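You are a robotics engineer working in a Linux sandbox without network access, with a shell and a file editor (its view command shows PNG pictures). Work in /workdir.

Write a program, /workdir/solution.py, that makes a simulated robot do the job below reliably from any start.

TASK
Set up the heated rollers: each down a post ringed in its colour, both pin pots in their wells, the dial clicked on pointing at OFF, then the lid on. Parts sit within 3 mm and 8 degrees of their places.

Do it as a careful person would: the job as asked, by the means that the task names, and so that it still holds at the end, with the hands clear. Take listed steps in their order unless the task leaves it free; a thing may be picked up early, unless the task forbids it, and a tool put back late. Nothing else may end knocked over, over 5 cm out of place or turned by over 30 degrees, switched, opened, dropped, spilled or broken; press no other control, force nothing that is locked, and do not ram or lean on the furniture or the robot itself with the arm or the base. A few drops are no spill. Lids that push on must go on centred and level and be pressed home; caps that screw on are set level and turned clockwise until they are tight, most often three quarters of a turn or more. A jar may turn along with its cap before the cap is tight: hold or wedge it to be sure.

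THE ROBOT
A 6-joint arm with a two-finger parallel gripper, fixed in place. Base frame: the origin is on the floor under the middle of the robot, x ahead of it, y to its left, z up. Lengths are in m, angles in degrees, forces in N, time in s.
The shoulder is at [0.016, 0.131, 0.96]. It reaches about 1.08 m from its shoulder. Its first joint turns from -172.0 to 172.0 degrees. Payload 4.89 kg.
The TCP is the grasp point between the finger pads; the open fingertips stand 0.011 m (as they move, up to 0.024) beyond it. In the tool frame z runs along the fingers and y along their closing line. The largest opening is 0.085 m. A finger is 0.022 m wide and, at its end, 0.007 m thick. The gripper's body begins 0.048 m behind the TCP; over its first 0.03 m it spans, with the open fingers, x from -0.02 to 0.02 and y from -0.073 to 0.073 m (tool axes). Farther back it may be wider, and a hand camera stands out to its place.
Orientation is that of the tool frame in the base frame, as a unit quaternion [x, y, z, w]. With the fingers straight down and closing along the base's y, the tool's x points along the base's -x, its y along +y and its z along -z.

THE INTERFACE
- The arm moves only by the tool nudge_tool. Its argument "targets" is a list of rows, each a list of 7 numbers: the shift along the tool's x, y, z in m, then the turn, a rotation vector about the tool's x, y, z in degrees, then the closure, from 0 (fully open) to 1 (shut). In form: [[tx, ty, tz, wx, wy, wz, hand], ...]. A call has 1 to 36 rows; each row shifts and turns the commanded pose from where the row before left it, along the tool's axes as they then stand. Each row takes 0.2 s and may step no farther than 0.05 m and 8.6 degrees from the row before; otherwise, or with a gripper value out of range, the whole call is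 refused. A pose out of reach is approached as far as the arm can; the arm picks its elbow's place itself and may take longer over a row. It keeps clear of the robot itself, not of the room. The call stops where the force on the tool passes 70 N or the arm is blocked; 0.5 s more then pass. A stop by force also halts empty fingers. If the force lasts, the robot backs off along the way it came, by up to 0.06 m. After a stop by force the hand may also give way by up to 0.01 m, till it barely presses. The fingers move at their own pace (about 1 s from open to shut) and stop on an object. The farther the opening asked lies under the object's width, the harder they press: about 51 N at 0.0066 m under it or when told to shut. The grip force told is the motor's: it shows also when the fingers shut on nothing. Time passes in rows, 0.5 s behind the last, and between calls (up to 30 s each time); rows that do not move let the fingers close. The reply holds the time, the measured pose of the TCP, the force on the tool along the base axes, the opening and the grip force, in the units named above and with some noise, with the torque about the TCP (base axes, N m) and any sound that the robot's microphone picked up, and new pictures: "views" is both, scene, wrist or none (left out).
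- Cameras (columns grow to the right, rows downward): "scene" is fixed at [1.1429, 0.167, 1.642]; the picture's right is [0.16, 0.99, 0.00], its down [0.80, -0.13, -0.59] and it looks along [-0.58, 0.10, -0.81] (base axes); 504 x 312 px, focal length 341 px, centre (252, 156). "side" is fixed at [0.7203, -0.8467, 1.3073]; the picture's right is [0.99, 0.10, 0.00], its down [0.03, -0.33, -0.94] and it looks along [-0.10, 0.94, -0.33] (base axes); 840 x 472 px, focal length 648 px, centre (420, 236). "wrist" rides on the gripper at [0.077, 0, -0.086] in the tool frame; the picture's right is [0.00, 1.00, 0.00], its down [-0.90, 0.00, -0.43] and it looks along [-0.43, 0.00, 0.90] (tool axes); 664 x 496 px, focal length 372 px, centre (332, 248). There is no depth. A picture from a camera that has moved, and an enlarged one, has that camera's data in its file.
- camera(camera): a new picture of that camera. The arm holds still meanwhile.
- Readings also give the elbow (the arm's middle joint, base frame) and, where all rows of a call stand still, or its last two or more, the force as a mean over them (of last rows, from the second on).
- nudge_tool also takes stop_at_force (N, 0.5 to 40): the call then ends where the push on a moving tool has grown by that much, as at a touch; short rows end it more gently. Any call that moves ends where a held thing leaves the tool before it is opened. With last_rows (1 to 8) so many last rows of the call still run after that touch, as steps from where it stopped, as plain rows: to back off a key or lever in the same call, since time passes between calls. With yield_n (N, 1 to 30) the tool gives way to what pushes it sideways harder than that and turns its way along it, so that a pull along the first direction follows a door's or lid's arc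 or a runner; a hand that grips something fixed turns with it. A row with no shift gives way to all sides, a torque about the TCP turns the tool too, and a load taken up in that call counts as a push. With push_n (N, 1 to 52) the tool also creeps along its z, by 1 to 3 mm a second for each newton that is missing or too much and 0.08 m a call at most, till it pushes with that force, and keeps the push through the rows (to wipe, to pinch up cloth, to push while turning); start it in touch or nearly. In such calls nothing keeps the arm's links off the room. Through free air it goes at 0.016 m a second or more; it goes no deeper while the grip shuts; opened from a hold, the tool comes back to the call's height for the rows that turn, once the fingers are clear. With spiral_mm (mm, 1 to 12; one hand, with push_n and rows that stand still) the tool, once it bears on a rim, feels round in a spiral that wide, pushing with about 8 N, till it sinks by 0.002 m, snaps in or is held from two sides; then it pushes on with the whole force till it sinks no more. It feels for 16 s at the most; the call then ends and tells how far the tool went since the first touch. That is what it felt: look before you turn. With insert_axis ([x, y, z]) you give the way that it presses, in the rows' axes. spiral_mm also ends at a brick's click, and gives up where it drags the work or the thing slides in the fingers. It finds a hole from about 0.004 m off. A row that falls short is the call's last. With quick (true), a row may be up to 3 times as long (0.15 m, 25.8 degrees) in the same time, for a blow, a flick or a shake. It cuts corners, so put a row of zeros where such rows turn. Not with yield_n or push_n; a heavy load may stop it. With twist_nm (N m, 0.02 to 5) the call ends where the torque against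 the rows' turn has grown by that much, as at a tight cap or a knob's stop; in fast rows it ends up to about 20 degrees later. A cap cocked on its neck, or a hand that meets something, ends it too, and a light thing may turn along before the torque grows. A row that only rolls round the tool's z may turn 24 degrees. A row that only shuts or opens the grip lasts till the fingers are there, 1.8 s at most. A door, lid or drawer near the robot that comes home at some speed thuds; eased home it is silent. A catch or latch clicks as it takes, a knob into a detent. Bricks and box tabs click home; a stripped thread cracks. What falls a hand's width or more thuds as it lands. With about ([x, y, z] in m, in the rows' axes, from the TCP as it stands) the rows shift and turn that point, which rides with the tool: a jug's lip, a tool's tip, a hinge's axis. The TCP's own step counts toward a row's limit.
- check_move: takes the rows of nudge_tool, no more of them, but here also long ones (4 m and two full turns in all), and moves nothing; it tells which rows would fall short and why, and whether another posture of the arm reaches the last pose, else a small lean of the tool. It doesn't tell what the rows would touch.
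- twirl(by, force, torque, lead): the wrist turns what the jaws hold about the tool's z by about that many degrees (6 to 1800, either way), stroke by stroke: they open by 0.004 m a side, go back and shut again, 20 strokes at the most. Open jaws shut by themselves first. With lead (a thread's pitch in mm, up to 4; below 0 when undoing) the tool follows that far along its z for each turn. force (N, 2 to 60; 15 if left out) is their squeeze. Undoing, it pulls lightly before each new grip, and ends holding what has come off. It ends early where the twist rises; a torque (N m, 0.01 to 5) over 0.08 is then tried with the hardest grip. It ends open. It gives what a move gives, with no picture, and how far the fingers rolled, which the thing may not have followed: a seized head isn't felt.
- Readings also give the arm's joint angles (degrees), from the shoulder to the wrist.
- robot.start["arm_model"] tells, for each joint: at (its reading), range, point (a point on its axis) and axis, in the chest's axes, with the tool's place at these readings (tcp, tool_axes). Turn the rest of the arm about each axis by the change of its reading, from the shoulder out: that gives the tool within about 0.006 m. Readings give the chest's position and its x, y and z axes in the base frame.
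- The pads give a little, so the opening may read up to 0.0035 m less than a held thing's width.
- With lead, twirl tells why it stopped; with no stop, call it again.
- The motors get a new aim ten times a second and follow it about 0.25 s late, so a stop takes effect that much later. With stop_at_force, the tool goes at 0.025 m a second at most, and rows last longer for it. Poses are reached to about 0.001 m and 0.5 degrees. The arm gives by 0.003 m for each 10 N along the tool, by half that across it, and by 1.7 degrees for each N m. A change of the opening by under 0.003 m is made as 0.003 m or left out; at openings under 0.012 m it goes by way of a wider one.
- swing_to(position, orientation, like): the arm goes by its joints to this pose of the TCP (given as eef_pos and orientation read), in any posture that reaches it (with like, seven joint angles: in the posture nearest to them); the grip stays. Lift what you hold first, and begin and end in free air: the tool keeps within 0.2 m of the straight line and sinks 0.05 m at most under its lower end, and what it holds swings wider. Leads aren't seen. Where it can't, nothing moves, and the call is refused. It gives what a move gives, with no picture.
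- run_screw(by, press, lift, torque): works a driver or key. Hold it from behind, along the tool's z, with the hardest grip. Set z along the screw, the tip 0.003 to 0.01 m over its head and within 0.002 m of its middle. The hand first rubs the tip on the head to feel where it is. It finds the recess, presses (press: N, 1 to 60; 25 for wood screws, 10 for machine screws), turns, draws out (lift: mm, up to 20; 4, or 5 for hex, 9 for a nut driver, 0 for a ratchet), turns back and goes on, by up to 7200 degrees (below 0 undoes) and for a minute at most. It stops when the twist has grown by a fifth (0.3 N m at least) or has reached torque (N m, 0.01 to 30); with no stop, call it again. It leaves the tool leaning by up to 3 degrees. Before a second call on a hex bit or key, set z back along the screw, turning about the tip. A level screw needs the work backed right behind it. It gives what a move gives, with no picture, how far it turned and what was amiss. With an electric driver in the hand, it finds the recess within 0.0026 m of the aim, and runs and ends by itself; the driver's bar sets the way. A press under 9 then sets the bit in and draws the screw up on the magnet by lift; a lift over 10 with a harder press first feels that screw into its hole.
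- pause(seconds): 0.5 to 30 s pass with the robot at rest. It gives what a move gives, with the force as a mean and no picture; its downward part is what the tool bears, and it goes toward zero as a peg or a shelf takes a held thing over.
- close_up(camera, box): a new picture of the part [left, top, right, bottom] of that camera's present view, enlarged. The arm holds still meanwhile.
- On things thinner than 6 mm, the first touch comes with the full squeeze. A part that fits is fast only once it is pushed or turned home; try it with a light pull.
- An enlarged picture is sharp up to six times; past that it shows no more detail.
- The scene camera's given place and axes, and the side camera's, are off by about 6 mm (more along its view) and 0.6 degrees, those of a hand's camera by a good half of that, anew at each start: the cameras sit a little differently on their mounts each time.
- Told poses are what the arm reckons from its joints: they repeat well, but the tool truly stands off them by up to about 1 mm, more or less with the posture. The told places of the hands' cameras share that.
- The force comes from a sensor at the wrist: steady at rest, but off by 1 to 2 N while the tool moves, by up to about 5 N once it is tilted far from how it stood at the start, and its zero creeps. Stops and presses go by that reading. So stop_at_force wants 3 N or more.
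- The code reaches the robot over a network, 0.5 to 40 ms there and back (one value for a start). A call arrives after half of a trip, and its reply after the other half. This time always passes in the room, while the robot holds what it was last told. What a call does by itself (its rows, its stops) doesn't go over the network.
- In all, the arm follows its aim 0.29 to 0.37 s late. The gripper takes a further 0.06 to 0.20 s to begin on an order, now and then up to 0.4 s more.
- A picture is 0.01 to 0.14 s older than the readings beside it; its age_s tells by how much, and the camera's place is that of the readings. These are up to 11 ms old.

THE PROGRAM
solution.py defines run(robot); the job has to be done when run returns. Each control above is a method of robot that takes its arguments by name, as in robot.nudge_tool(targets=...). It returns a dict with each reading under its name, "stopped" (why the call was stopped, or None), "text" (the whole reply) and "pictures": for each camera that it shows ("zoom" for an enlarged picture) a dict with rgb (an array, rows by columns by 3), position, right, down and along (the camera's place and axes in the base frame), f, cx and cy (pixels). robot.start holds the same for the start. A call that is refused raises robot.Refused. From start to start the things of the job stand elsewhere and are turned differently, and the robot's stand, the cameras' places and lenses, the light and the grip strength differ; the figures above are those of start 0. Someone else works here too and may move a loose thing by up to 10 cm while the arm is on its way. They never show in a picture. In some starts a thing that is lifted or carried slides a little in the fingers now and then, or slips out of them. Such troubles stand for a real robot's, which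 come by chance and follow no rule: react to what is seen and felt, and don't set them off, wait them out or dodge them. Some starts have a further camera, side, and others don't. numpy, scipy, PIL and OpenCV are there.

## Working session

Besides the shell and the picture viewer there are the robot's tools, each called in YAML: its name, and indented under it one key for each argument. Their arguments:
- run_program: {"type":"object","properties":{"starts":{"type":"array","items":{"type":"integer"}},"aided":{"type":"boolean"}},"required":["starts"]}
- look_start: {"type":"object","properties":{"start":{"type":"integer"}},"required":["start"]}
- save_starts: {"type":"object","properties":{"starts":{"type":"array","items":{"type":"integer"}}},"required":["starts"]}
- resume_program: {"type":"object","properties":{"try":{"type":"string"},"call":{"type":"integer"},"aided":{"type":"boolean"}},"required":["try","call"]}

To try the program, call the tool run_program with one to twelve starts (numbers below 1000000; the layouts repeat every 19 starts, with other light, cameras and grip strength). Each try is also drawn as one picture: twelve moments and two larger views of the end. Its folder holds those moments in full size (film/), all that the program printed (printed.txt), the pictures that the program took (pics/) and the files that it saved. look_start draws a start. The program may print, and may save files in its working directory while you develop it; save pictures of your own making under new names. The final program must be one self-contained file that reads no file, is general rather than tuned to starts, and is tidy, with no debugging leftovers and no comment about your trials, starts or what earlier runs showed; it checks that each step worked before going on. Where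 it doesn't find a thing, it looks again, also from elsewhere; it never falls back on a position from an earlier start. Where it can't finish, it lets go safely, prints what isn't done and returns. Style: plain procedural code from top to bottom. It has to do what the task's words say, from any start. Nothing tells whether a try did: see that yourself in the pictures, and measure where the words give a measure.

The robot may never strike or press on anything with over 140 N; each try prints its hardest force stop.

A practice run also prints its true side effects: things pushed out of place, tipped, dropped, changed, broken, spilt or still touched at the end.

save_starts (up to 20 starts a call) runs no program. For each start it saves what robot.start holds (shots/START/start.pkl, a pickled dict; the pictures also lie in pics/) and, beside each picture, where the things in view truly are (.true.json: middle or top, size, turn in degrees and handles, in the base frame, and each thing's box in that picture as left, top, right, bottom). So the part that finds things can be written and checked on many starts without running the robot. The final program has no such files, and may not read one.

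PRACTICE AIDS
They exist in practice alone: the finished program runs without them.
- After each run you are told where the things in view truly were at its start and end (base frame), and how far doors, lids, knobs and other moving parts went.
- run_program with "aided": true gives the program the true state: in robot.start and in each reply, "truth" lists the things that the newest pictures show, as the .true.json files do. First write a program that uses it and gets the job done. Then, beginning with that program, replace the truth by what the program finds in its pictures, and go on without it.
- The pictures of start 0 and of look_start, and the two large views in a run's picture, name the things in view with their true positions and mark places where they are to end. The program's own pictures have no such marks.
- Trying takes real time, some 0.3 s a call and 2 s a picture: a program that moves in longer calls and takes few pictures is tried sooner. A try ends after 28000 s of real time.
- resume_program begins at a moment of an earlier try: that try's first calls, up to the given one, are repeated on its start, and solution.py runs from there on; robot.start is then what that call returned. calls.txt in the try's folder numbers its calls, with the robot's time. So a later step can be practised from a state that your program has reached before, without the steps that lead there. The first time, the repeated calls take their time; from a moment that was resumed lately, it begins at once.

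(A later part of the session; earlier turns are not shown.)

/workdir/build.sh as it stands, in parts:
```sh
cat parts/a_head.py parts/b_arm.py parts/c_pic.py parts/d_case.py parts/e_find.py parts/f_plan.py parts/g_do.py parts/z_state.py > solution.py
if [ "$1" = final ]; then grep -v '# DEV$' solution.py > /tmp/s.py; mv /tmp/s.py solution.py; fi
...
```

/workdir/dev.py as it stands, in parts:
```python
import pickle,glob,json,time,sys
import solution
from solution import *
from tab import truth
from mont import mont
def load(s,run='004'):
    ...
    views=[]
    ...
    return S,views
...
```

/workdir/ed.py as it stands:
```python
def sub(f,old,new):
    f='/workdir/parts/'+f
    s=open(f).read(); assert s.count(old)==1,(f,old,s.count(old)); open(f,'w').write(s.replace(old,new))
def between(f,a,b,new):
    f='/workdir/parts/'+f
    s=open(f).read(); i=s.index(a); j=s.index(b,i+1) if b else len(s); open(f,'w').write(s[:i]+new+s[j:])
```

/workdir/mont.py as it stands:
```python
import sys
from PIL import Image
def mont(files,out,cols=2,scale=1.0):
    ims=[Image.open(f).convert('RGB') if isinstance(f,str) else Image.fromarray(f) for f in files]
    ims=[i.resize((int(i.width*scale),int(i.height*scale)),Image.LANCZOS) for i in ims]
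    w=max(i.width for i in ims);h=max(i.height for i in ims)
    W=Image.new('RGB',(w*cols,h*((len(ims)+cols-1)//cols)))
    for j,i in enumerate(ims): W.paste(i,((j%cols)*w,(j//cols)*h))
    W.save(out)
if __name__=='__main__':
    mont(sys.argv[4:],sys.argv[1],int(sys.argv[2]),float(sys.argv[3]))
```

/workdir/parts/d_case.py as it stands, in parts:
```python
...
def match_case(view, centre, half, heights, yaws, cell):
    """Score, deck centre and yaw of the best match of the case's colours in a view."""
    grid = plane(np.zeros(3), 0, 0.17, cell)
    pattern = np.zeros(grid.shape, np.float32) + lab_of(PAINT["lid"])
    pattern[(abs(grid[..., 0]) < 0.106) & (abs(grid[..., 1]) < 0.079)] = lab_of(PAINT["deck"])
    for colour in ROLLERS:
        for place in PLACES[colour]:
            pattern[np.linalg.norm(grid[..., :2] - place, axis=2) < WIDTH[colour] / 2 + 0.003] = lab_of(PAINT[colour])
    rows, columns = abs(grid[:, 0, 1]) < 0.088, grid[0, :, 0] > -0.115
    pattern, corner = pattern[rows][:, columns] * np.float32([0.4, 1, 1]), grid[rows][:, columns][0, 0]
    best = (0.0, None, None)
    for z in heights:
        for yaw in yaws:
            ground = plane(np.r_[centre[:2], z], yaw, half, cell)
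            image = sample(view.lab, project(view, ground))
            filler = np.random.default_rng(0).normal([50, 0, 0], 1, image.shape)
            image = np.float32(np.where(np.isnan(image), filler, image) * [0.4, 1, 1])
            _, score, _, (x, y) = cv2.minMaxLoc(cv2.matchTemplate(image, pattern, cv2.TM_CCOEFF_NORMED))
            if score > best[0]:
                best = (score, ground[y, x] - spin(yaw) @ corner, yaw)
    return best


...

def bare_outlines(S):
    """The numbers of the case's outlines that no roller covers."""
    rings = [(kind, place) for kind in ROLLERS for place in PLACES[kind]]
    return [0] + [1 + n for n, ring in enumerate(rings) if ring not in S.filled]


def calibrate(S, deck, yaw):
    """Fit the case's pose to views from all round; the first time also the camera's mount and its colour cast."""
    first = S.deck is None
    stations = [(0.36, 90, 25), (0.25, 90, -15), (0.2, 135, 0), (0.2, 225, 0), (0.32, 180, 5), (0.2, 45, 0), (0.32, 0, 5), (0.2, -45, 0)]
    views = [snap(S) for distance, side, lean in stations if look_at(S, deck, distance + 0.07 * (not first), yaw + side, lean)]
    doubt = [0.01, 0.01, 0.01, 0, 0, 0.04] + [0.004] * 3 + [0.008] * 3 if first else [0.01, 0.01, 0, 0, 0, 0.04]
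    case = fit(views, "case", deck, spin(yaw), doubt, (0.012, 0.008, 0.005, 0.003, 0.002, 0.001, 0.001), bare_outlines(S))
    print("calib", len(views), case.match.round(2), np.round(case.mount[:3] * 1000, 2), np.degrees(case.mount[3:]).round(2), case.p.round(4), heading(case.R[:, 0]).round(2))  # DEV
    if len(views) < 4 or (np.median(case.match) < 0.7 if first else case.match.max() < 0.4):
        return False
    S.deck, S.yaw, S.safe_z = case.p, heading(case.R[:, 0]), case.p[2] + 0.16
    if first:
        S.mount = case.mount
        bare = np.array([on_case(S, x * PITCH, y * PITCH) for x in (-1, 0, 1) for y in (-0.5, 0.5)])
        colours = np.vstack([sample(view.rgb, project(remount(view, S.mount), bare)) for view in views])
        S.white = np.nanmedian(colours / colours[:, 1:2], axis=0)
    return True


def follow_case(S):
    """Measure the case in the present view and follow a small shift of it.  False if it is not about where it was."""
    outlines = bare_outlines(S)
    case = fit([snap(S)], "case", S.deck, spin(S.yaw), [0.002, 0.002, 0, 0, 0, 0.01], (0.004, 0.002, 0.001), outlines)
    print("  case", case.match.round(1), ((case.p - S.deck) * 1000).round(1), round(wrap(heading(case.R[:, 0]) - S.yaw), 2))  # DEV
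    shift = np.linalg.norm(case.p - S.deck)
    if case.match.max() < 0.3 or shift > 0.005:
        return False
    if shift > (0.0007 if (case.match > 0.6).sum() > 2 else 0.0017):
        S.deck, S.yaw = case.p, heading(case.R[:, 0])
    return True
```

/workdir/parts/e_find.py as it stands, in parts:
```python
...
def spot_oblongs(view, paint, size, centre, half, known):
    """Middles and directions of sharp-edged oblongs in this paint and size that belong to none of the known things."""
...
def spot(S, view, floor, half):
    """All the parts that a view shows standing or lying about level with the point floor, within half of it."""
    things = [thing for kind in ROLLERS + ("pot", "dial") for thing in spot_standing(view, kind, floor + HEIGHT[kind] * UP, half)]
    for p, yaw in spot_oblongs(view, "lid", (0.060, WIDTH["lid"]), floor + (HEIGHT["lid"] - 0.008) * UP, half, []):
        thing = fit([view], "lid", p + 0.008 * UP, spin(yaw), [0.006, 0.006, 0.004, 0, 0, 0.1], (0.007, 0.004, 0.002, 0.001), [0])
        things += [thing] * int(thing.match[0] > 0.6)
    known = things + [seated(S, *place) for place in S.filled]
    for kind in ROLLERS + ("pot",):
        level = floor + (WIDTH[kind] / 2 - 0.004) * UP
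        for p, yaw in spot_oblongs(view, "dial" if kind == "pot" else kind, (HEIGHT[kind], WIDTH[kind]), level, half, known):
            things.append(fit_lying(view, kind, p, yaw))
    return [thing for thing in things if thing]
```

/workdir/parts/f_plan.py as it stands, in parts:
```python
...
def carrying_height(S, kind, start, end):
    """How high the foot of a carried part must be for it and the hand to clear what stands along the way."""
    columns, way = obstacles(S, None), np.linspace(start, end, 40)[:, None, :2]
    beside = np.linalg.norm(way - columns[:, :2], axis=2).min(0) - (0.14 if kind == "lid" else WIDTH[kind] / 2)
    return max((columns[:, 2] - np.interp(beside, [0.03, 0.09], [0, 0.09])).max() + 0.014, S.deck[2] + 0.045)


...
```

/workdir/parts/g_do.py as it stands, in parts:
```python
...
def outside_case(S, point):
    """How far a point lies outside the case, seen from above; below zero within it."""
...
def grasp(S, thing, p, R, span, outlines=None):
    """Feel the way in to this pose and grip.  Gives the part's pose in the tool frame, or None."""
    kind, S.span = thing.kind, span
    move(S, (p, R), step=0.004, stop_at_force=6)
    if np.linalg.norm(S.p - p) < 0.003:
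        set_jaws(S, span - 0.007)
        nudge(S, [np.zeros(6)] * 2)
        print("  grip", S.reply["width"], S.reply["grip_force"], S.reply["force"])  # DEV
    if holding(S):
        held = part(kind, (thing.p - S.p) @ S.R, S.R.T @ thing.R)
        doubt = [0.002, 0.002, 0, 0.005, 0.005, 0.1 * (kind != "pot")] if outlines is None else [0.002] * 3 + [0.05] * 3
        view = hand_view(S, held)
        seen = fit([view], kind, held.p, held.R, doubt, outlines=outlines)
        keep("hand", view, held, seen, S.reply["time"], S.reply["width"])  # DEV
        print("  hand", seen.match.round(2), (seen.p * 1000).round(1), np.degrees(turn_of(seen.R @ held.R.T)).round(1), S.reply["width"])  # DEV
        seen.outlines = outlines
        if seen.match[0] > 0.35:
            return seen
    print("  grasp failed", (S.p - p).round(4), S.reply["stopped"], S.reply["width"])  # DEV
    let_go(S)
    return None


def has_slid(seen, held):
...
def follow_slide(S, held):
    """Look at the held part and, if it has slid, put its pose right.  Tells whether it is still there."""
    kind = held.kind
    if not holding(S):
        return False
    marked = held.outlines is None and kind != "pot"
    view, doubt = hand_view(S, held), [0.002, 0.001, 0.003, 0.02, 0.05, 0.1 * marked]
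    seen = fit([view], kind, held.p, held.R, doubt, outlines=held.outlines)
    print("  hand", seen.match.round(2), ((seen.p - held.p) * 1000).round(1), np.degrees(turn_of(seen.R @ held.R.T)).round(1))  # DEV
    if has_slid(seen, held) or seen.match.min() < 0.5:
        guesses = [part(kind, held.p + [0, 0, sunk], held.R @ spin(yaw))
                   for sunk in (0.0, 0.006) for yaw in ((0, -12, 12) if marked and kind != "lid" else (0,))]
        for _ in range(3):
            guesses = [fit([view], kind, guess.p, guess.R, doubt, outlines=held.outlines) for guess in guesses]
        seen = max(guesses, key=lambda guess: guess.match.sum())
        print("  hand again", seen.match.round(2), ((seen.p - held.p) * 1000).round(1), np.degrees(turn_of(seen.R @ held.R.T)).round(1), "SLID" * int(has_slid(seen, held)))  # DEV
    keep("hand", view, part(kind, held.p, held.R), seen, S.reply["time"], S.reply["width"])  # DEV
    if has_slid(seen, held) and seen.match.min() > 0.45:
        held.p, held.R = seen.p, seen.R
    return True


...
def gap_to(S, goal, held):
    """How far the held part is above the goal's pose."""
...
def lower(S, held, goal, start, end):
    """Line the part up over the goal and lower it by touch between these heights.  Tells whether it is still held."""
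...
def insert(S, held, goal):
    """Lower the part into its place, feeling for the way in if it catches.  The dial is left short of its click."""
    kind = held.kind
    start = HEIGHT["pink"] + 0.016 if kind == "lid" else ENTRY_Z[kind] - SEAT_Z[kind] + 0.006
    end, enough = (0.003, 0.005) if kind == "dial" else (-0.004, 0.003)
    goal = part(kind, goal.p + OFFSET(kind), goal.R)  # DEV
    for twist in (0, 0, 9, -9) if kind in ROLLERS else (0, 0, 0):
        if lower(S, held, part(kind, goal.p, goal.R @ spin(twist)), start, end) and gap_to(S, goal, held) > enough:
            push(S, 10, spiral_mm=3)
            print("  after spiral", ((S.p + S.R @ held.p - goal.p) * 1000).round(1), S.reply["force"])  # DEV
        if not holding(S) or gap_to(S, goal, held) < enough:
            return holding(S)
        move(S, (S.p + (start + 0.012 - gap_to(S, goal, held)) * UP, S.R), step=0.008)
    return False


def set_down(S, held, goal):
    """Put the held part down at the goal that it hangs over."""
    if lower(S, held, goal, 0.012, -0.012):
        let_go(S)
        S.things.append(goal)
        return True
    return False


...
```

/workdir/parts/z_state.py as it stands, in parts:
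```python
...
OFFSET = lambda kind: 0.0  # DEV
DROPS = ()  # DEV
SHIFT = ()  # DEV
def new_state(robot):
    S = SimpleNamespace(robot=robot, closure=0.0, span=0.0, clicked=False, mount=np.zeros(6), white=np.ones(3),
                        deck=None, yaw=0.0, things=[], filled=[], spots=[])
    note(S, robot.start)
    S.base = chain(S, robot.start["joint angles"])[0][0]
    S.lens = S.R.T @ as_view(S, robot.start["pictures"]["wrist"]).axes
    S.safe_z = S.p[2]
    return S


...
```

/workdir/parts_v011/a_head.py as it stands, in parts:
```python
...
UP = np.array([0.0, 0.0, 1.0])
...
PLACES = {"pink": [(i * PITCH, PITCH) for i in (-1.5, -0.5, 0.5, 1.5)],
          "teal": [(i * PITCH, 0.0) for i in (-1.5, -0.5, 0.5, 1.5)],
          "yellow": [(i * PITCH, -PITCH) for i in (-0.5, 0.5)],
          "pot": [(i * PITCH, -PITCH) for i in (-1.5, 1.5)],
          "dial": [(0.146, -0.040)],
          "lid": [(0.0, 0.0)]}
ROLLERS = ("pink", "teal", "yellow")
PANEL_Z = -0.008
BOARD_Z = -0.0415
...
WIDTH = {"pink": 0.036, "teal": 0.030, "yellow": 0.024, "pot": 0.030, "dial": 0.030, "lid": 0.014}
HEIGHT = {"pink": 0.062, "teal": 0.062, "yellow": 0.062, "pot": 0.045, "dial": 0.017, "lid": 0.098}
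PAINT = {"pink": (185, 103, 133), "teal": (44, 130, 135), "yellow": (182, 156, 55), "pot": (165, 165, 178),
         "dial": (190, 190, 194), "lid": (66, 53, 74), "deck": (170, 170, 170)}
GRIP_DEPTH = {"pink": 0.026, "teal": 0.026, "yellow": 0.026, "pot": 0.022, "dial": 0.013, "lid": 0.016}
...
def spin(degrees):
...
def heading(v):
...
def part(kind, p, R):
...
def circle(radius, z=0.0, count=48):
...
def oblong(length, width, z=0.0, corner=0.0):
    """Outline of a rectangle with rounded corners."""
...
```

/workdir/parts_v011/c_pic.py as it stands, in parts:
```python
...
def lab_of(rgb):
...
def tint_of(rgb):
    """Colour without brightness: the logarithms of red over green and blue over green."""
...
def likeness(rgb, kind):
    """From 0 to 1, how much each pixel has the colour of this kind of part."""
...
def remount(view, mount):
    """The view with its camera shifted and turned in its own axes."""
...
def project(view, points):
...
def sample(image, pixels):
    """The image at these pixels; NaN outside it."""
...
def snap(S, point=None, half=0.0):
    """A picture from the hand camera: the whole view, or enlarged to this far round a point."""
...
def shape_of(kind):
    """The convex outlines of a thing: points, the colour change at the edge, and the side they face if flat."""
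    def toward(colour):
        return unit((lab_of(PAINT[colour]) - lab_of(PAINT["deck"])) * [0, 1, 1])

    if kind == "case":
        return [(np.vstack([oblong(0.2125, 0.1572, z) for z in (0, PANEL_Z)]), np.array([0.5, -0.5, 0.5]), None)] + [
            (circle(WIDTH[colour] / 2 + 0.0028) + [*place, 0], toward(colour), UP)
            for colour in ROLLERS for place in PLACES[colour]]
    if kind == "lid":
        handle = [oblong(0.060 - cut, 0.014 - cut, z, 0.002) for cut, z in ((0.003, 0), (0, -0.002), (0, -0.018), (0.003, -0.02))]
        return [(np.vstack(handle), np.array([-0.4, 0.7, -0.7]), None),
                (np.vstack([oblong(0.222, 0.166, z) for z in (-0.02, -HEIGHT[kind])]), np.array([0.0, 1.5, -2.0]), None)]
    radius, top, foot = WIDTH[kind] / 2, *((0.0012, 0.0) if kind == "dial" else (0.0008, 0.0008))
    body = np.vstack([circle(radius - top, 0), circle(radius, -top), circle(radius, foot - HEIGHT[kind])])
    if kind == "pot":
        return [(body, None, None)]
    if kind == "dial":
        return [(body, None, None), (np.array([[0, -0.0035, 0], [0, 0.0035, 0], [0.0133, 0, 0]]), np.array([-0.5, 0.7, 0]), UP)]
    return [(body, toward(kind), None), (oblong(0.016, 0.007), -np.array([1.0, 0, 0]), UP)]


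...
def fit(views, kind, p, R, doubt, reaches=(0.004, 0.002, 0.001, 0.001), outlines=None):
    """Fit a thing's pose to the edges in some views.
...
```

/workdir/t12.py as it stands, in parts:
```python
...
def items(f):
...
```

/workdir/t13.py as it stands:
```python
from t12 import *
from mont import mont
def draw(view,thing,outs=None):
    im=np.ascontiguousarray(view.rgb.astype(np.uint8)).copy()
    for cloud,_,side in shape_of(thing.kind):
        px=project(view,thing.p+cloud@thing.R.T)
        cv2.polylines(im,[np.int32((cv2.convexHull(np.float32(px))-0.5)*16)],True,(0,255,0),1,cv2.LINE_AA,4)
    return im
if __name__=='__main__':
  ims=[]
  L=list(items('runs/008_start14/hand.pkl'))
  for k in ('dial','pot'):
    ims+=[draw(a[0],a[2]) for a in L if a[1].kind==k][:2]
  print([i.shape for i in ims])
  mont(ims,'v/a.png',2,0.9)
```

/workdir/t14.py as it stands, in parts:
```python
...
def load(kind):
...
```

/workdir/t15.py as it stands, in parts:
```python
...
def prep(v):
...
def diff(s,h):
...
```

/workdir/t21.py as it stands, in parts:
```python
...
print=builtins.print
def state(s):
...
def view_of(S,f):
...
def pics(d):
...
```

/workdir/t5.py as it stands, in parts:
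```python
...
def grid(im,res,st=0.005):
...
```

```bash
cd /workdir && grep -n -E "lid" runs/012_start21/log.txt | cut -c1-150 | head -8; cat > t25.py <<'EOF'
from t21 import *
S,F=pics('runs/012_start21'); target=np.array([.119,.681,.858]); ims=[]
for f in F:
    v=view_of(S,f); px=project(v,target)
    if (px>60).all() and (px<[600,330]).all():
        floor=np.r_[target[:2],.7675]
        G=spot_oblongs(v,'lid',(.06,.014),floor+.09*UP,.08,[])
        o=[t for t in old_sol.spot(S,v,floor,.08) if t.kind=='lid']
        M=[fit([v], "lid", p + 0.008 * UP, spin(yaw), [0.006, 0.006, 0.004, 0, 0, 0.1], (0.007, 0.004, 0.002, 0.001), [0]).match.round(2) for p,yaw in G]
        c=sample(v.rgb,project(v,target+[[0,0,.008]]))
        print(os.path.basename(f),len(G),M,[t.match.round(2) for t in o],c.round(),tint_of(c).round(2),likeness(c,'lid').round(2))
        ims.append(np.uint8(np.clip(v.rgb,0,255))[int(px[1])-60:int(px[1])+60,int(px[0])-60:int(px[0])+60])
        if len(ims)==12: break
print(tint_of(PAINT['lid']),S.white)
mont(ims,'v/a.png',6,2)
EOF
python3 t25.py
```

```text
237:Not in place: 1 x lid
029_wrist.png 1 [array([0.53])] [] [[61. 49. 72.]] [[0.21 0.36]] [0.98]
035_wrist.png 1 [array([0.59])] [] [[63. 50. 74.]] [[0.22 0.37]] [0.97]
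438_wrist.png 1 [array([0.53])] [] [[56. 44. 65.]] [[0.21 0.36]] [0.98]
443_wrist.png 1 [array([0.58])] [] [[57. 46. 68.]] [[0.2  0.36]] [0.98]
485_wrist.png 1 [array([0.52])] [] [[57. 46. 68.]] [[0.2  0.36]] [0.99]
489_wrist.png 1 [array([0.58])] [] [[63. 50. 74.]] [[0.22 0.37]] [0.97]
534_wrist.png 1 [array([0.56])] [] [[60. 48. 71.]] [[0.22 0.36]] [0.98]
538_wrist.png 1 [array([0.58])] [] [[63. 51. 75.]] [[0.2  0.37]] [0.98]
[0.20544395 0.31365758] [1.08935   1.        0.9175663]
```

View /workdir/v/a.png

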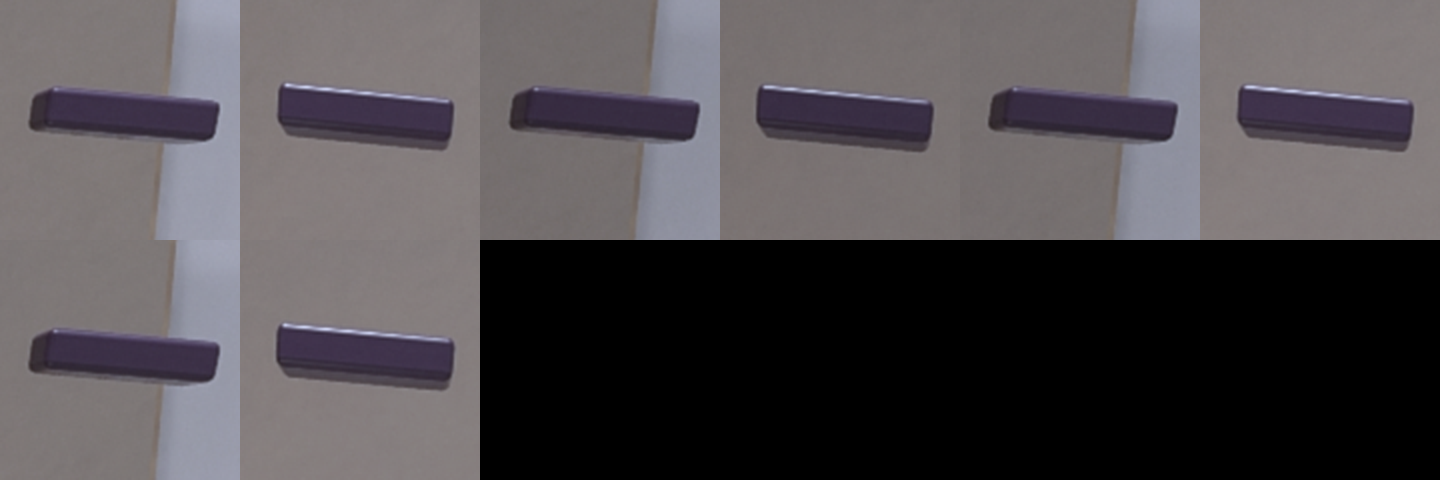

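```bash
cd /workdir && cat > t26.py <<'EOF'
import glob,re,sys,numpy as np,collections
D=collections.defaultdict(list)
for f in [f for a in sys.argv[1:] for f in glob.glob(f'runs/{a}*/log.txt')]:
    kind=None; n=0
    for l in open(f):
        m=re.match(r'([a-z]+) \[',l)
        if m and m[1]!='calib': kind=m[1]; n=0; continue
        A=[np.array(x.split(),float) for x in re.findall(r'\[([-\d. e]+)\]',l)]
        w=l.split()[0]; k='roller' if kind in('pink','teal','yellow') else kind
        if w=='inspect': D[(k,'inspect'+('~' if float(l.split()[-2])>25 else ''))].append(A[0])
        if w=='above': D[(k,'still')].append(A[1])
        if w=='still': D[(k,'still~')].append(A[0])
        if w=='hand' and 'again' not in l:
            n+=1
            if n<3: D[(k,f'hand{n}'+('~' if len(A[0])==1 and k!='pot' else ''))].append(A[0])
        if w=='sits':
            k=l.split()[1]; D[('roller' if k in('pink','teal','yellow') else k,'sits')].append(A[0])
        if w=='case': D[(k,'case')].append(np.array([A[0].max(),np.linalg.norm(A[1])]))
for k in sorted(D):
    a=np.array(D[k]); print(k,len(a),' | '.join(' '.join(f'{v:.2f}' for v in np.percentile(a[:,j],[0,10,50] if (k[1],j)!=('case',1) else [50,90,100])) for j in range(a.shape[1])))
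EOF
python3 t26.py 012 011 010
```

```text
('dial', 'case') 16 0.50 0.50 0.50 | 0.81 1.68 2.41
('dial', 'hand1') 17 0.72 0.73 0.78 | 0.97 0.98 1.00
('dial', 'hand2') 16 0.62 0.66 0.74 | 0.98 0.99 1.00
('dial', 'inspect') 17 0.84 0.91 1.00 | 0.98 0.98 1.00
('dial', 'sits') 39 0.06 0.12 0.97 | 0.00 0.02 1.00
('dial', 'still') 17 0.95 0.98 1.00 | 0.98 0.98 1.00
('lid', 'case') 14 0.40 0.50 0.60 | 0.62 1.48 2.21
('lid', 'hand1') 14 0.66 0.70 0.77 | 0.52 0.56 0.61
('lid', 'hand2') 14 0.39 0.61 0.74 | 0.26 0.51 0.63
('lid', 'inspect') 14 0.75 0.94 0.94 | 0.78 0.79 0.86
('lid', 'sits') 22 0.05 0.06 0.92 | 0.06 0.08 0.69
('lid', 'still') 14 0.83 0.87 0.93 | 0.55 0.64 0.69
('pot', 'case') 34 0.40 0.50 0.50 | 0.97 1.67 3.36
('pot', 'hand1') 38 0.66 0.71 0.83
('pot', 'hand2') 35 0.70 0.72 0.81
('pot', 'inspect') 44 0.94 0.95 1.00
('pot', 'inspect~') 3 0.94 0.94 0.95
('pot', 'sits') 47 0.47 0.73 0.83
('pot', 'still') 41 0.03 0.70 1.00
('pot', 'still~') 1 1.00 1.00 1.00
('roller', 'case') 200 0.60 0.80 0.90 | 0.28 0.82 2.76
('roller', 'hand1') 219 0.41 0.61 0.70 | 0.52 0.69 0.94
('roller', 'hand1~') 23 0.58 0.61 0.81
('roller', 'hand2') 200 0.28 0.66 0.77 | 0.02 0.64 0.83
('roller', 'hand2~') 21 0.58 0.67 0.88
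('roller', 'inspect') 237 0.89 0.95 1.00 | 0.48 0.81 1.00
('roller', 'inspect~') 49 0.21 0.89 0.95
('roller', 'sits') 412 0.03 0.45 0.70 | 0.00 0.72 1.00
('roller', 'still') 221 0.00 0.84 0.97 | 0.00 0.83 1.00
('roller', 'still~') 34 0.69 0.72 0.95
```

```bash
cd /workdir && cat > t27.py <<'EOF'
from t15 import *
from t13 import draw
from mont import mont
import sys
ims=[]
for d,t0,t1 in (('012_start20',203,300),('012_start25',392,500)):
    for a in items(f'runs/{d}/hand.pkl'):
        if t0<a[3]<t1 and len(ims)%6<6:
            print(d,round(a[3]),a[4],(a[2].p*1000).round(1),a[2].R[:,2].round(3),round(heading(a[2].R[:,0]),1),a[2].match.round(2))
            ims.append(draw(a[0],a[2])[:,110:-110])
mont(ims[:12],'v/b.png',6,0.6)
EOF
python3 t27.py; grep -A14 -E "^yellow .* 203" runs/012_start20/log.txt | cut -c1-150;  grep -A12 -E "^teal .* 392" runs/012_start25/log.txt | cut -c1-150
```

```text
012_start20 221 0.0239 [-0.4  0.4 -2.3] [ 0.     0.003 -1.   ] 104.8 [0.64 0.89]
012_start20 227 0.0239 [-1.3  0.6 -2.4] [-0.002  0.003 -1.   ] 105.4 [0.72 0.72]
012_start20 243 0.0237 [-2.2  1.9  0.1] [ 0.004  0.024 -1.   ] 109.0 [0.45 0.45]
012_start20 260 0.0239 [-3.   2.6  0.3] [-0.023  0.03  -0.999] 100.3 [0.48 0.58]
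012_start20 282 0.0239 [-2.4  1.9  6.4] [-0.062  0.027 -0.998] 97.5 [0.59 0.44]
012_start25 406 0.0295 [-0.9  0.  -2.8] [ 0.004 -0.007 -1.   ] -134.7 [0.66 0.98]
012_start25 411 0.0295 [-3.9  0.9 -3.5] [-0.048  0.013 -0.999] -137.9 [0.3  0.73]
012_start25 426 0.0295 [-1.2  0.9  5.7] [-0.049  0.006 -0.999] -148.6 [0.52 0.14]
012_start25 452 0.0295 [-2.4  0.5  2. ] [ 0.001 -0.003 -1.   ] -139.4 [0.33 0.34]
012_start25 479 0.0295 [-4.3 -0.3 -0.3] [-0.018 -0.    -1.   ] -127.5 [0.39 0.61]
yellow [0.829 0.298 0.798] 203
  inspect yellow [1.   0.98] [0.8279 0.2976 0.7996] 0.0 46.6
  above [0.94 0.97] [1.   0.95] [0.8279 0.2976 0.7981] 46.6
  grip 0.0239 30.8 [-0.6, -0.2, -0.3]
  hand [0.64 0.89] [-0.4  0.4 -2.3] [-0.   0.  -0.1] 0.0239
  case [0.7 0.6 0.8 0.6 0.3 0.8 0.8] [-0.6  0.1  0. ] 0.1
  hand [0.72 0.72] [-0.9  0.3 -0.1] [0.  0.1 0.6]
  down 18.1 True [-0.4, -0.3, 0.9] None
  push 10 {'spiral_mm': 3} [0.5343 0.4825 0.8867] [0.7, 0.1, 1.3] None stopped in row 12: it sank and bears again, or is held from two sides; the comm
  after spiral [-1.  -0.9 18. ] [0.3, 0.2, -0.3]
  hand [0.34 0.41] [-0.4  0.9  1.2] [ 0.3 -1.1  0.5]
  hand again [0.45 0.45] [-1.8  1.6  2.4] [ 1.2 -0.3  4.2] SLID
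  down 58.3 True [-0.2, 0.5, -0.8] None
  push 10 {'spiral_mm': 3} [0.5369 0.481  0.9093] [0.1, 0.6, -1.6] None stopped in row 12: it sank and bears again, or is held from two sides; the com
  after spiral [ 1.2 -0.  39.7] [-0.2, 0.5, -1.0]
teal [0.748 0.258 0.798] 392
  inspect teal [1. 1.] [0.7478 0.2574 0.8005] 0.0 -22.1
  above [0.92 1.  ] [0.86 1.  ] [0.7478 0.2573 0.7995] -22.1
  grip 0.0295 23.8 [-0.3, 0.3, -0.5]
  hand [0.66 0.98] [-0.9  0.  -2.8] [ 0.  -0.   0.2] 0.0295
  case [0.6 0.  0.8 0.6 0.9] [-0.2 -0.1  0. ] 0.15
  hand [0.28 0.62] [-1.5  0.6 -2.5] [ 0.6  1.4 -2.4]
  hand again [0.3  0.73] [-3.1  0.9 -0.7] [ 1.1  3.  -3.2] SLID
  down 19.6 True [0.3, 0.4, 0.9] None
  push 10 {'spiral_mm': 3} [0.5362 0.345  0.8888] [0.7, 0.1, 0.7] None stopped in row 12: it sank and bears again, or is held from two sides; the comm
  after spiral [ 0.1  1.4 19.7] [0.2, -0.1, 0.0]
  hand [0.31 0.22] [-0.5 -0.5  2.8] [ 0.  -1.6  1.9]
  hand again [0.52 0.14] [-0.4  0.8  8.5] [  0.4   3.  -14. ] SLID
```

View /workdir/v/b.png

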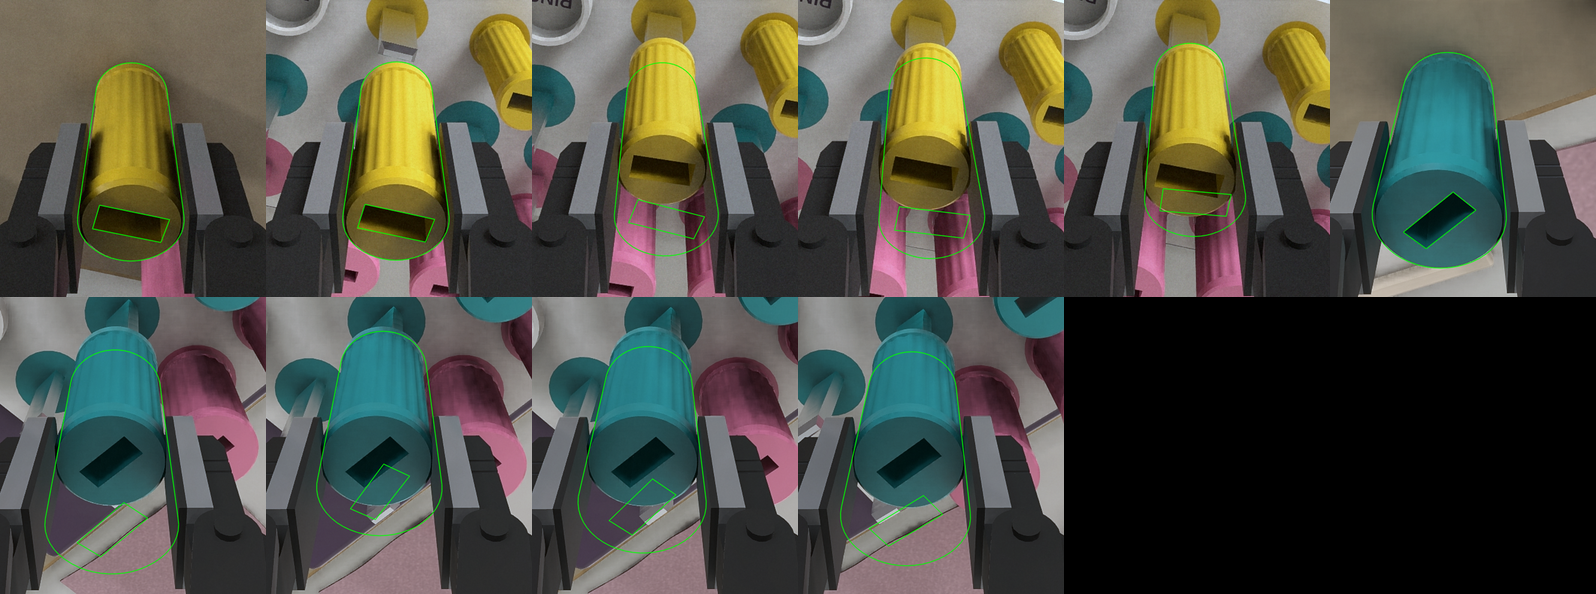

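```bash
cd /workdir; python3 - <<'EOF'
import glob,re,numpy as np
for f in sorted(glob.glob('runs/012*/log.txt')):
    L=open(f).read().split('\n'); cur=''
    for i,l in enumerate(L):
        if re.match(r'[a-z]+ \[',l): cur=l
        if l.startswith('  case'):
            A=[np.array(x.split(),float) for x in re.findall(r'\[([-\d. e]+)\]',l)]
            if np.linalg.norm(A[1])>1.4: print(f[9:16],cur.split()[0],l[:60],'>',next((x[:62] for x in L[i+1:i+9] if 'sits' in x),''))
        if 'not there' in l: print(f[9:16],'NOT THERE',cur,'|',L[i+1][:60])
EOF
grep -A16 -E "^dial .* 1053" runs/012_start25/log.txt | cut -c1-120
```

```text
start20 pot   case [0.6] [-1.3  1.6  0. ] -0.04 >   sits pot None [0.91] [ 0.2 -0.3 -0.7] [0. 0. 0.]
start20 NOT THERE pot [0.612 0.67  0.788] 625 | pot [0.808 0.204 0.79 ] 633
start20 NOT THERE pot [0.808 0.204 0.79 ] 633 | pot [0.835 0.276 0.79 ] 641
start20 pot   case [0.4] [ 0.  -1.5  0. ] 0.01 >   sits pot None [0.8] [-0.5 -0.2 -0.4] [0. 0. 0.]
start20 dial   case [0.5] [ 0.2 -2.4  0. ] 0.06 >   sits dial None [0.98 1.  ] [-0.4  0.4  2.5] [0.  0.  0.9]
start20 lid   case [0.6] [0.7 2.1 0. ] -0.03 >   sits lid None [0.97 0.7 ] [-0.3 -0.5  0.1] [0.  0.  0.2]
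start21 NOT THERE pot [0.221 0.439 0.791] 530 | pot [0.275 0.518 0.792] 536
start25 NOT THERE pot [0.429 0.392 0.83 ] 983 |   search 0.3 0.02 ['lid', 'dial']
start26 lid   case [0.4] [-1.3  1.1  0. ] -0.03 >   sits lid None [0.77 0.72] [ 0.9 -0.8  0.3] [ 0.   0.  -0.2]
start28 NOT THERE pot [0.642 0.035 0.79 ] 383 | pot [0.716 0.058 0.789] 389
start29 pot   case [0.6] [-1.4  0.3  0. ] 0.02 >   sits pot None [0.8] [0.2 0.1 0.1] [0. 0. 0.]
start31 dial   case [0.5] [ 1.5 -0.3  0. ] -0.14 >   sits dial None [1. 1.] [0.4 0.3 2.8] [ 0.   0.  -3.3]
dial [0.645 0.129 0.78 ] 1053
  inspect dial [1.   0.98] [0.6438 0.1306 0.7779] 0.0 -49.8
  above [1. 1.] [1. 1.] [0.6437 0.1306 0.7773] -49.9
  grip 0.0301 24.7 [0.7, -0.1, -0.4]
  hand [0.77 1.  ] [ 0.  -0.3 10.1] [ 0.  0. -0.] 0.0301
  case [0.5] [-0.1 -0.9  0. ] 0.04
  hand [0.67 1.  ] [ 0.3  0.5 -0. ] [-0.2  0.2 -0.1]
  down 2.6 False [0.6, -0.5, 0.2] None
  sits dial None [0.97 1.  ] [-0.4  0.4  2.5] [  0.    0.  -10.5]
dial [0.59  0.231 0.814] 1083
  inspect dial [1.   0.98] [0.5898 0.2304 0.8147] 0.0 33.8
  above [1. 1.] [1. 1.] [0.5898 0.2304 0.8137] 33.7
  grip 0.0295 24.5 [0.5, 0.1, 0.4]
  hand [0.8 1. ] [ 0.1 -0.1 10.5] [0. 0. 0.] 0.0295
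  case [0.8] [-0.  -0.7  0. ] 0.02
  hand [0.77 0.98] [-0.   0.1 -0.2] [-0.   0.2 -0.1]
  down 3.4 False [0.1, -0.5, 0.1] None
```

```bash
cd /workdir && cat > /tmp/e.py <<'EOF'
import sys; sys.path.insert(0,'/workdir')
from ed import *
sub('e_find.py','things += [thing] * int(thing.match[0] > 0.6)','things.append(thing if thing.match[0] > 0.42 else None)')
sub('g_do.py','''    if has_slid(seen, held) or seen.match.min() < 0.5:
        guesses = [part(kind, held.p + [0, 0, sunk], held.R @ spin(yaw))
                   for sunk in (0.0, 0.006) for yaw in ((0, -12, 12) if marked and kind != "lid" else (0,))]
        for _ in range(3):
            guesses = [fit([view], kind, guess.p, guess.R, doubt, outlines=held.outlines) for guess in guesses]
        seen = max(guesses, key=lambda guess: guess.match.sum())
''','''    if has_slid(seen, held) or seen.match.min() < 0.55:
        guesses = [part(kind, held.p + [0, 0, sunk], held.R @ spin(yaw)) for sunk in np.arange(-0.006, GRIP_DEPTH[kind], 0.006)
                   for yaw in ((0, -12, 12) if marked and kind != "lid" else (0,))]
        for _ in range(3):
            guesses = [fit([view], kind, guess.p, guess.R, doubt, outlines=held.outlines) for guess in guesses]
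        seen = max(guesses + [seen], key=lambda guess: guess.match.mean() - 0.06 * has_slid(guess, held))
''')
sub('g_do.py','''    if has_slid(seen, held) and seen.match.min() > 0.45:''','''    if has_slid(seen, held) and seen.match.mean() > 0.55:''')
sub('g_do.py','if seen.match[0] > 0.35:','if seen.match[0] > 0.25:')
sub('g_do.py','''        if lower(S, held, part(kind, goal.p, goal.R @ spin(twist)), start, end) and gap_to(S, goal, held) > enough:
''','''        lower(S, held, part(kind, goal.p, goal.R @ spin(twist)), start, end)
        if gap_to(S, goal, held) > enough and follow_slide(S, held) and gap_to(S, goal, held) > enough:
''')
sub('g_do.py','lower(S, held, goal, 0.012, -0.012)','lower(S, held, goal, 0.025, -0.015)')
sub('f_plan.py','.max() + 0.014, S.deck[2] + 0.045)','.max() + 0.022, S.deck[2] + 0.045)')
sub('c_pic.py','''        return [(np.vstack([oblong(0.2125, 0.1572, z) for z in (0, PANEL_Z)]), np.array([0.5, -0.5, 0.5]), None)] + [
            (circle(WIDTH[colour] / 2 + 0.0028) + [*place, 0], toward(colour), UP)
            for colour in ROLLERS for place in PLACES[colour]]
''','''        deck = (np.vstack([oblong(0.2125, 0.1572, z) for z in (0, PANEL_Z)]), np.array([0.5, -0.5, 0.5]), None)
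        rings = [(circle(WIDTH[colour] / 2 + 0.0028) + [*place, 0], toward(colour), UP) for colour, place in POSTS]
        return [deck] + rings + [(slot + [*place, HEIGHT[colour]], darker, UP) for colour, place in POSTS]
''')
sub('c_pic.py','''    if kind == "case":''','''    slot, darker = oblong(0.016, 0.007), np.array([-1.0, 0, 0])
    if kind == "case":''')
sub('c_pic.py','(oblong(0.016, 0.007), -np.array([1.0, 0, 0]), UP)]','(slot, darker, UP)]')
sub('a_head.py','''PANEL_Z = -0.008''','''POSTS = [(kind, place) for kind in ROLLERS for place in PLACES[kind]]
PANEL_Z = -0.008''')
between('d_case.py','def bare_outlines','def calibrate','''def shown_outlines(S):
    """The numbers of the case's outlines that show: the deck, and at each post its ring or its roller's slot."""
    return [0] + [1 + n + len(POSTS) * (post in S.filled) for n, post in enumerate(POSTS)]


''')
s=open('/workdir/parts/d_case.py').read().replace('bare_outlines','shown_outlines'); open('/workdir/parts/d_case.py','w').write(s)
sub('d_case.py','''    for colour in ROLLERS:
        for place in PLACES[colour]:
            pattern[np.linalg.norm(grid[..., :2] - place, axis=2) < WIDTH[colour] / 2 + 0.003] = lab_of(PAINT[colour])
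''','''    for colour, place in POSTS:
        pattern[np.linalg.norm(grid[..., :2] - place, axis=2) < WIDTH[colour] / 2 + 0.003] = lab_of(PAINT[colour])
''')
sub('f_plan.py','for kind in ROLLERS for place in PLACES[kind]]','for kind, place in POSTS]')
EOF
python3 /tmp/e.py && bash build.sh && cat > t28.py <<'EOF'
from t21 import *
def full(d):
    s=int(d.split('start')[1]); S=state(s)
    l=next(l for l in open(d+'/log.txt') if l.startswith('calib'))
    A=[np.array(x.split(),float) for x in re.findall(r'\[([-\d. e]+)\]',l)]
    S.mount=np.r_[A[1]/1000,np.radians(A[2])]; S.deck=A[3]; S.yaw=float(l.split()[-1]); S.white=pics(d)[0].white
    return S
if __name__=='__main__':
  for s in (20,26,31,29,22,24):
    d=f'runs/012_start{s}'; S=full(d); S.filled=list(POSTS); out=[]
    F=sorted(glob.glob(d+'/pics/*_wrist.png'))
    for f in F[-22:]:
        j=json.load(open(f[:-4]+'.json'))
        if not(-.93<j['along'][2]<-.88 and outside_case(S,j['position'])<.07): continue
        v=remount(view_of(S,f),S.mount)
        c=fit([v],'case',S.deck,spin(S.yaw),[0.002, 0.002, 0, 0, 0, 0.01], (0.004, 0.002, 0.001),shown_outlines(S))
        out.append(f"{(c.match>.6).sum()} {((c.p-S.deck)[:2]*1000).round(1)} {heading(c.R[:,0])-S.yaw:.1f}")
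    print(s,' | '.join(out))
EOF
python3 t28.py; cat > t29.py <<'EOF'
from t15 import *
import solution as m, glob
from multiprocessing import Pool
def job(a):
    name,(view,held,seen,t,w),first=a
    S=SimpleNamespace(reply={'width':w,'grip_force':30,'time':t},span=w)
    m.hand_view=lambda S,h: prep(view); m.keep=lambda *a:None; L=[]; m.print=lambda *a:L.append(' '.join(map(str,a)))
    h=part(held.kind,first.p,first.R); h.outlines=first.outlines
    m.follow_slide(S,h)
    return name,round(t),held.kind,len(L),diff(h,first).round(1),L[-1]
if __name__=='__main__':
    J=[]
    for f in sorted(glob.glob('runs/012*/hand.pkl')):
        first=None
        for a in items(f):
            if hasattr(a[2],'outlines') or first is None or a[3]-last>40 or not np.allclose(a[1].p,prev.p,atol=.012) or (abs(a[1].p[1])<.002 and not np.allclose(a[1].p,prev.p) and not np.allclose(a[1].p,prevh.p)):
                first=a[2]; first.outlines=None if len(first.match)==len(shape_of(first.kind)) and first.R[2,2]<-.95 else [0]
            else: J.append((f[9:16],a,first))
            last,prev,prevh=a[3],a[2],a[1]
    with Pool(2) as p: R=p.map(job,J)
    print(len(R),'multi',sum(r[3]>1 for r in R))
    for r in R:
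        if abs(r[4]).max()>0: print(*r[:3],r[4],r[5][12:26])
EOF
python3 t29.py
```

```text
20 3 [-0.8 -0.5] -0.0 | 3 [-0.7 -0.7] 0.1 | 0 [-1.1  0.8] -0.1 | 4 [-0.9 -0.2] 0.1 | 0 [-1.2 -1.6] 0.1 | 6 [0.  0.7] 0.1 | 6 [0.1 0.7] 0.1
26 5 [ 0.2 -0.1] -0.2 | 5 [ 0.1 -0.2] -0.4 | 2 [ 0.5 -0.5] 0.0 | 3 [-0.3  0.9] -0.3 | 1 [-0.6  0.4] -0.2 | 2 [-0.1 -0.6] 0.1 | 0 [ 0.1 -0.5] -0.0 | 6 [ 0.2 -0. ] -0.1 | 4 [0.1 0.1] -0.1
31 5 [0.6 0.2] -0.3 | 0 [1.3 1.2] 0.2 | 5 [ 0.2 -0.1] -0.2 | 1 [-1.2 -0.9] -0.0 | 5 [ 0.4 -0.3] -0.3 | 1 [ 0.8 -0.5] 0.1 | 6 [-0.6 -0. ] -0.1 | 6 [-0.6 -0.1] -0.1
29 4 [-0.9 -0.2] 0.0 | 6 [-0.3 -0.1] 0.0 | 4 [-0.1 -0.3] 0.1 | 5 [-0.3 -0.4] 0.0 | 1 [-1.1  0.1] 0.0 | 5 [-0.3 -0.3] 0.0 | 1 [-0.4 -0.6] 0.1 | 8 [-0.4  0.1] -0.0 | 8 [-0.4  0.1] -0.0
22 5 [-0.1 -0.3] -0.0 | 1 [ 0.  -0.7] 0.1 | 4 [0.5 0. ] 0.2 | 8 [-0.2  0.3] 0.0 | 8 [-0.2  0.3] 0.0
24 2 [0.3 0. ] -0.0 | 6 [-0.1  0.1] -0.0 | 3 [-0.2  0.2] 0.2 | 4 [-0.3  0.5] 0.2 | 2 [-0.7  0.4] 0.1 | 5 [-0.2  0.1] 0.3 | 0 [ 0.5 -0.3] 0.0 | 7 [-0.5  0.2] 0.0 | 7 [-0.4  0.2] 0.0
191 multi 21
start19 103 pink [-2.2 -0.4  6.5  0.3 -0.6  0.2]  [0.88 1.  ] [
start20 243 yellow [-0.1  0.3 20.6 -0.   1.4 -3.4]  [0.91 0.69] [
start20 260 yellow [-2.8  1.5 18.6 -1.1 -1.6 -2.4]  [0.89 0.72] [
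start20 282 yellow [-1.4  0.1 16.  -0.  -0.3 -0.9]  [0.86 0.75] [
start20 309 yellow [ -6.3   0.1  15.7   0.3  -5.1 -10.2]  [0.89 0.89] [
start23 200 pink [-1.1  0.1  8.1 -0.1 -0.  -1.9]  [0.86 0.92] [
start23 326 pink [-0.4 -1.   6.3 -0.2  0.3  0.6]  [0.77 1.  ] [
start23 373 teal [-1.1  0.   2.8  0.  -2.4 -0. ]  [0.94] [-0.1 
start23 560 lid [ 0.4  1.   4.6  0.1 -0.  -0.1]  [0.86 0.62] [
start24 180 teal [-0.8 -0.1  3.5 -0.1  0.3  0.6]  [0.78 0.78] [
start25 281 teal [ 0.7 -0.3  4.7 -0.1  0.3  1.9]  [0.78 0.92] [
start25 411 teal [-0.2 -0.5 20.7  0.4  0.   2.3]  [0.86 1.  ] [
start25 426 teal [-0.4 -0.6 20.6  0.4  0.1  2.4]  [0.81 1.  ] [
start25 452 teal [-0.2  0.5 20.4 -0.4  0.1  2.1]  [0.83 1.  ] [
start25 479 teal [-1.  -0.7 20.2  0.6 -0.5  5. ]  [0.84 1.  ] [
start25 510 teal [-2.2  0.2  9.3 -0.2 -1.6 -5.1]  [0.91 0.89] [
start25 882 pink [ 0.2 -1.   3.7 -0.6  1.1 -0. ]  [1.] [-0.4 -1
start26 345 pink [-2.1 -0.3  1.3  0.2 -1.5 -0. ]  [0.98] [-1.  
start27 530 lid [-0.3  0.6  6.2  0.2 -0.  -0.1]  [0.86 0.6 ] [
start31 186 pink [-2.1 -0.1  4.1 -0.4 -1.1 -1.1]  [0.89 0.64] [
```

```bash
cd /workdir && cat > /tmp/e.py <<'EOF'
import sys; sys.path.insert(0,'/workdir')
from ed import *
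sub('d_case.py','''    shift = np.linalg.norm(case.p - S.deck)
    if case.match.max() < 0.3 or shift > 0.005:
        return False
    if shift > (0.0007 if (case.match > 0.6).sum() > 2 else 0.0017):''','''    shift, just_found, S.refound = np.linalg.norm(case.p - S.deck), S.refound, False
    if case.match.max() < 0.35 or shift > 0.005:
        return just_found
    if shift > (0.0008 if (case.match > 0.6).sum() > 2 else 0.003):''')
sub('d_case.py','''    outlines = shown_outlines(S)
    case = fit([snap(S)], "case", S.deck, spin(S.yaw), [0.002, 0.002, 0, 0, 0, 0.01], (0.004, 0.002, 0.001), outlines)''','''    case = fit([snap(S)], "case", S.deck, spin(S.yaw), [0.002, 0.002, 0, 0, 0, 0.01], (0.004, 0.002, 0.001), shown_outlines(S))''')
sub('d_case.py','''    S.deck, S.yaw, S.safe_z = case.p, heading(case.R[:, 0]), case.p[2] + 0.16
''','''    S.deck, S.yaw, S.safe_z, S.refound = case.p, heading(case.R[:, 0]), case.p[2] + 0.16, not first
''')
sub('d_case.py','(np.median(case.match) < 0.7 if first else case.match.max() < 0.4)','np.median(case.match) < (0.6 if first else 0.4)')
sub('z_state.py','deck=None, yaw=0.0,','deck=None, yaw=0.0, refound=False,')
sub('z_state.py','DROPS = ()  # DEV\nSHIFT = ()  # DEV','DROPS = (3, 8, 11, 14, 17)  # DEV\nSHIFT = (5, 11)  # DEV')
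EOF
python3 /tmp/e.py && bash build.sh
```

```text
(no output)
```

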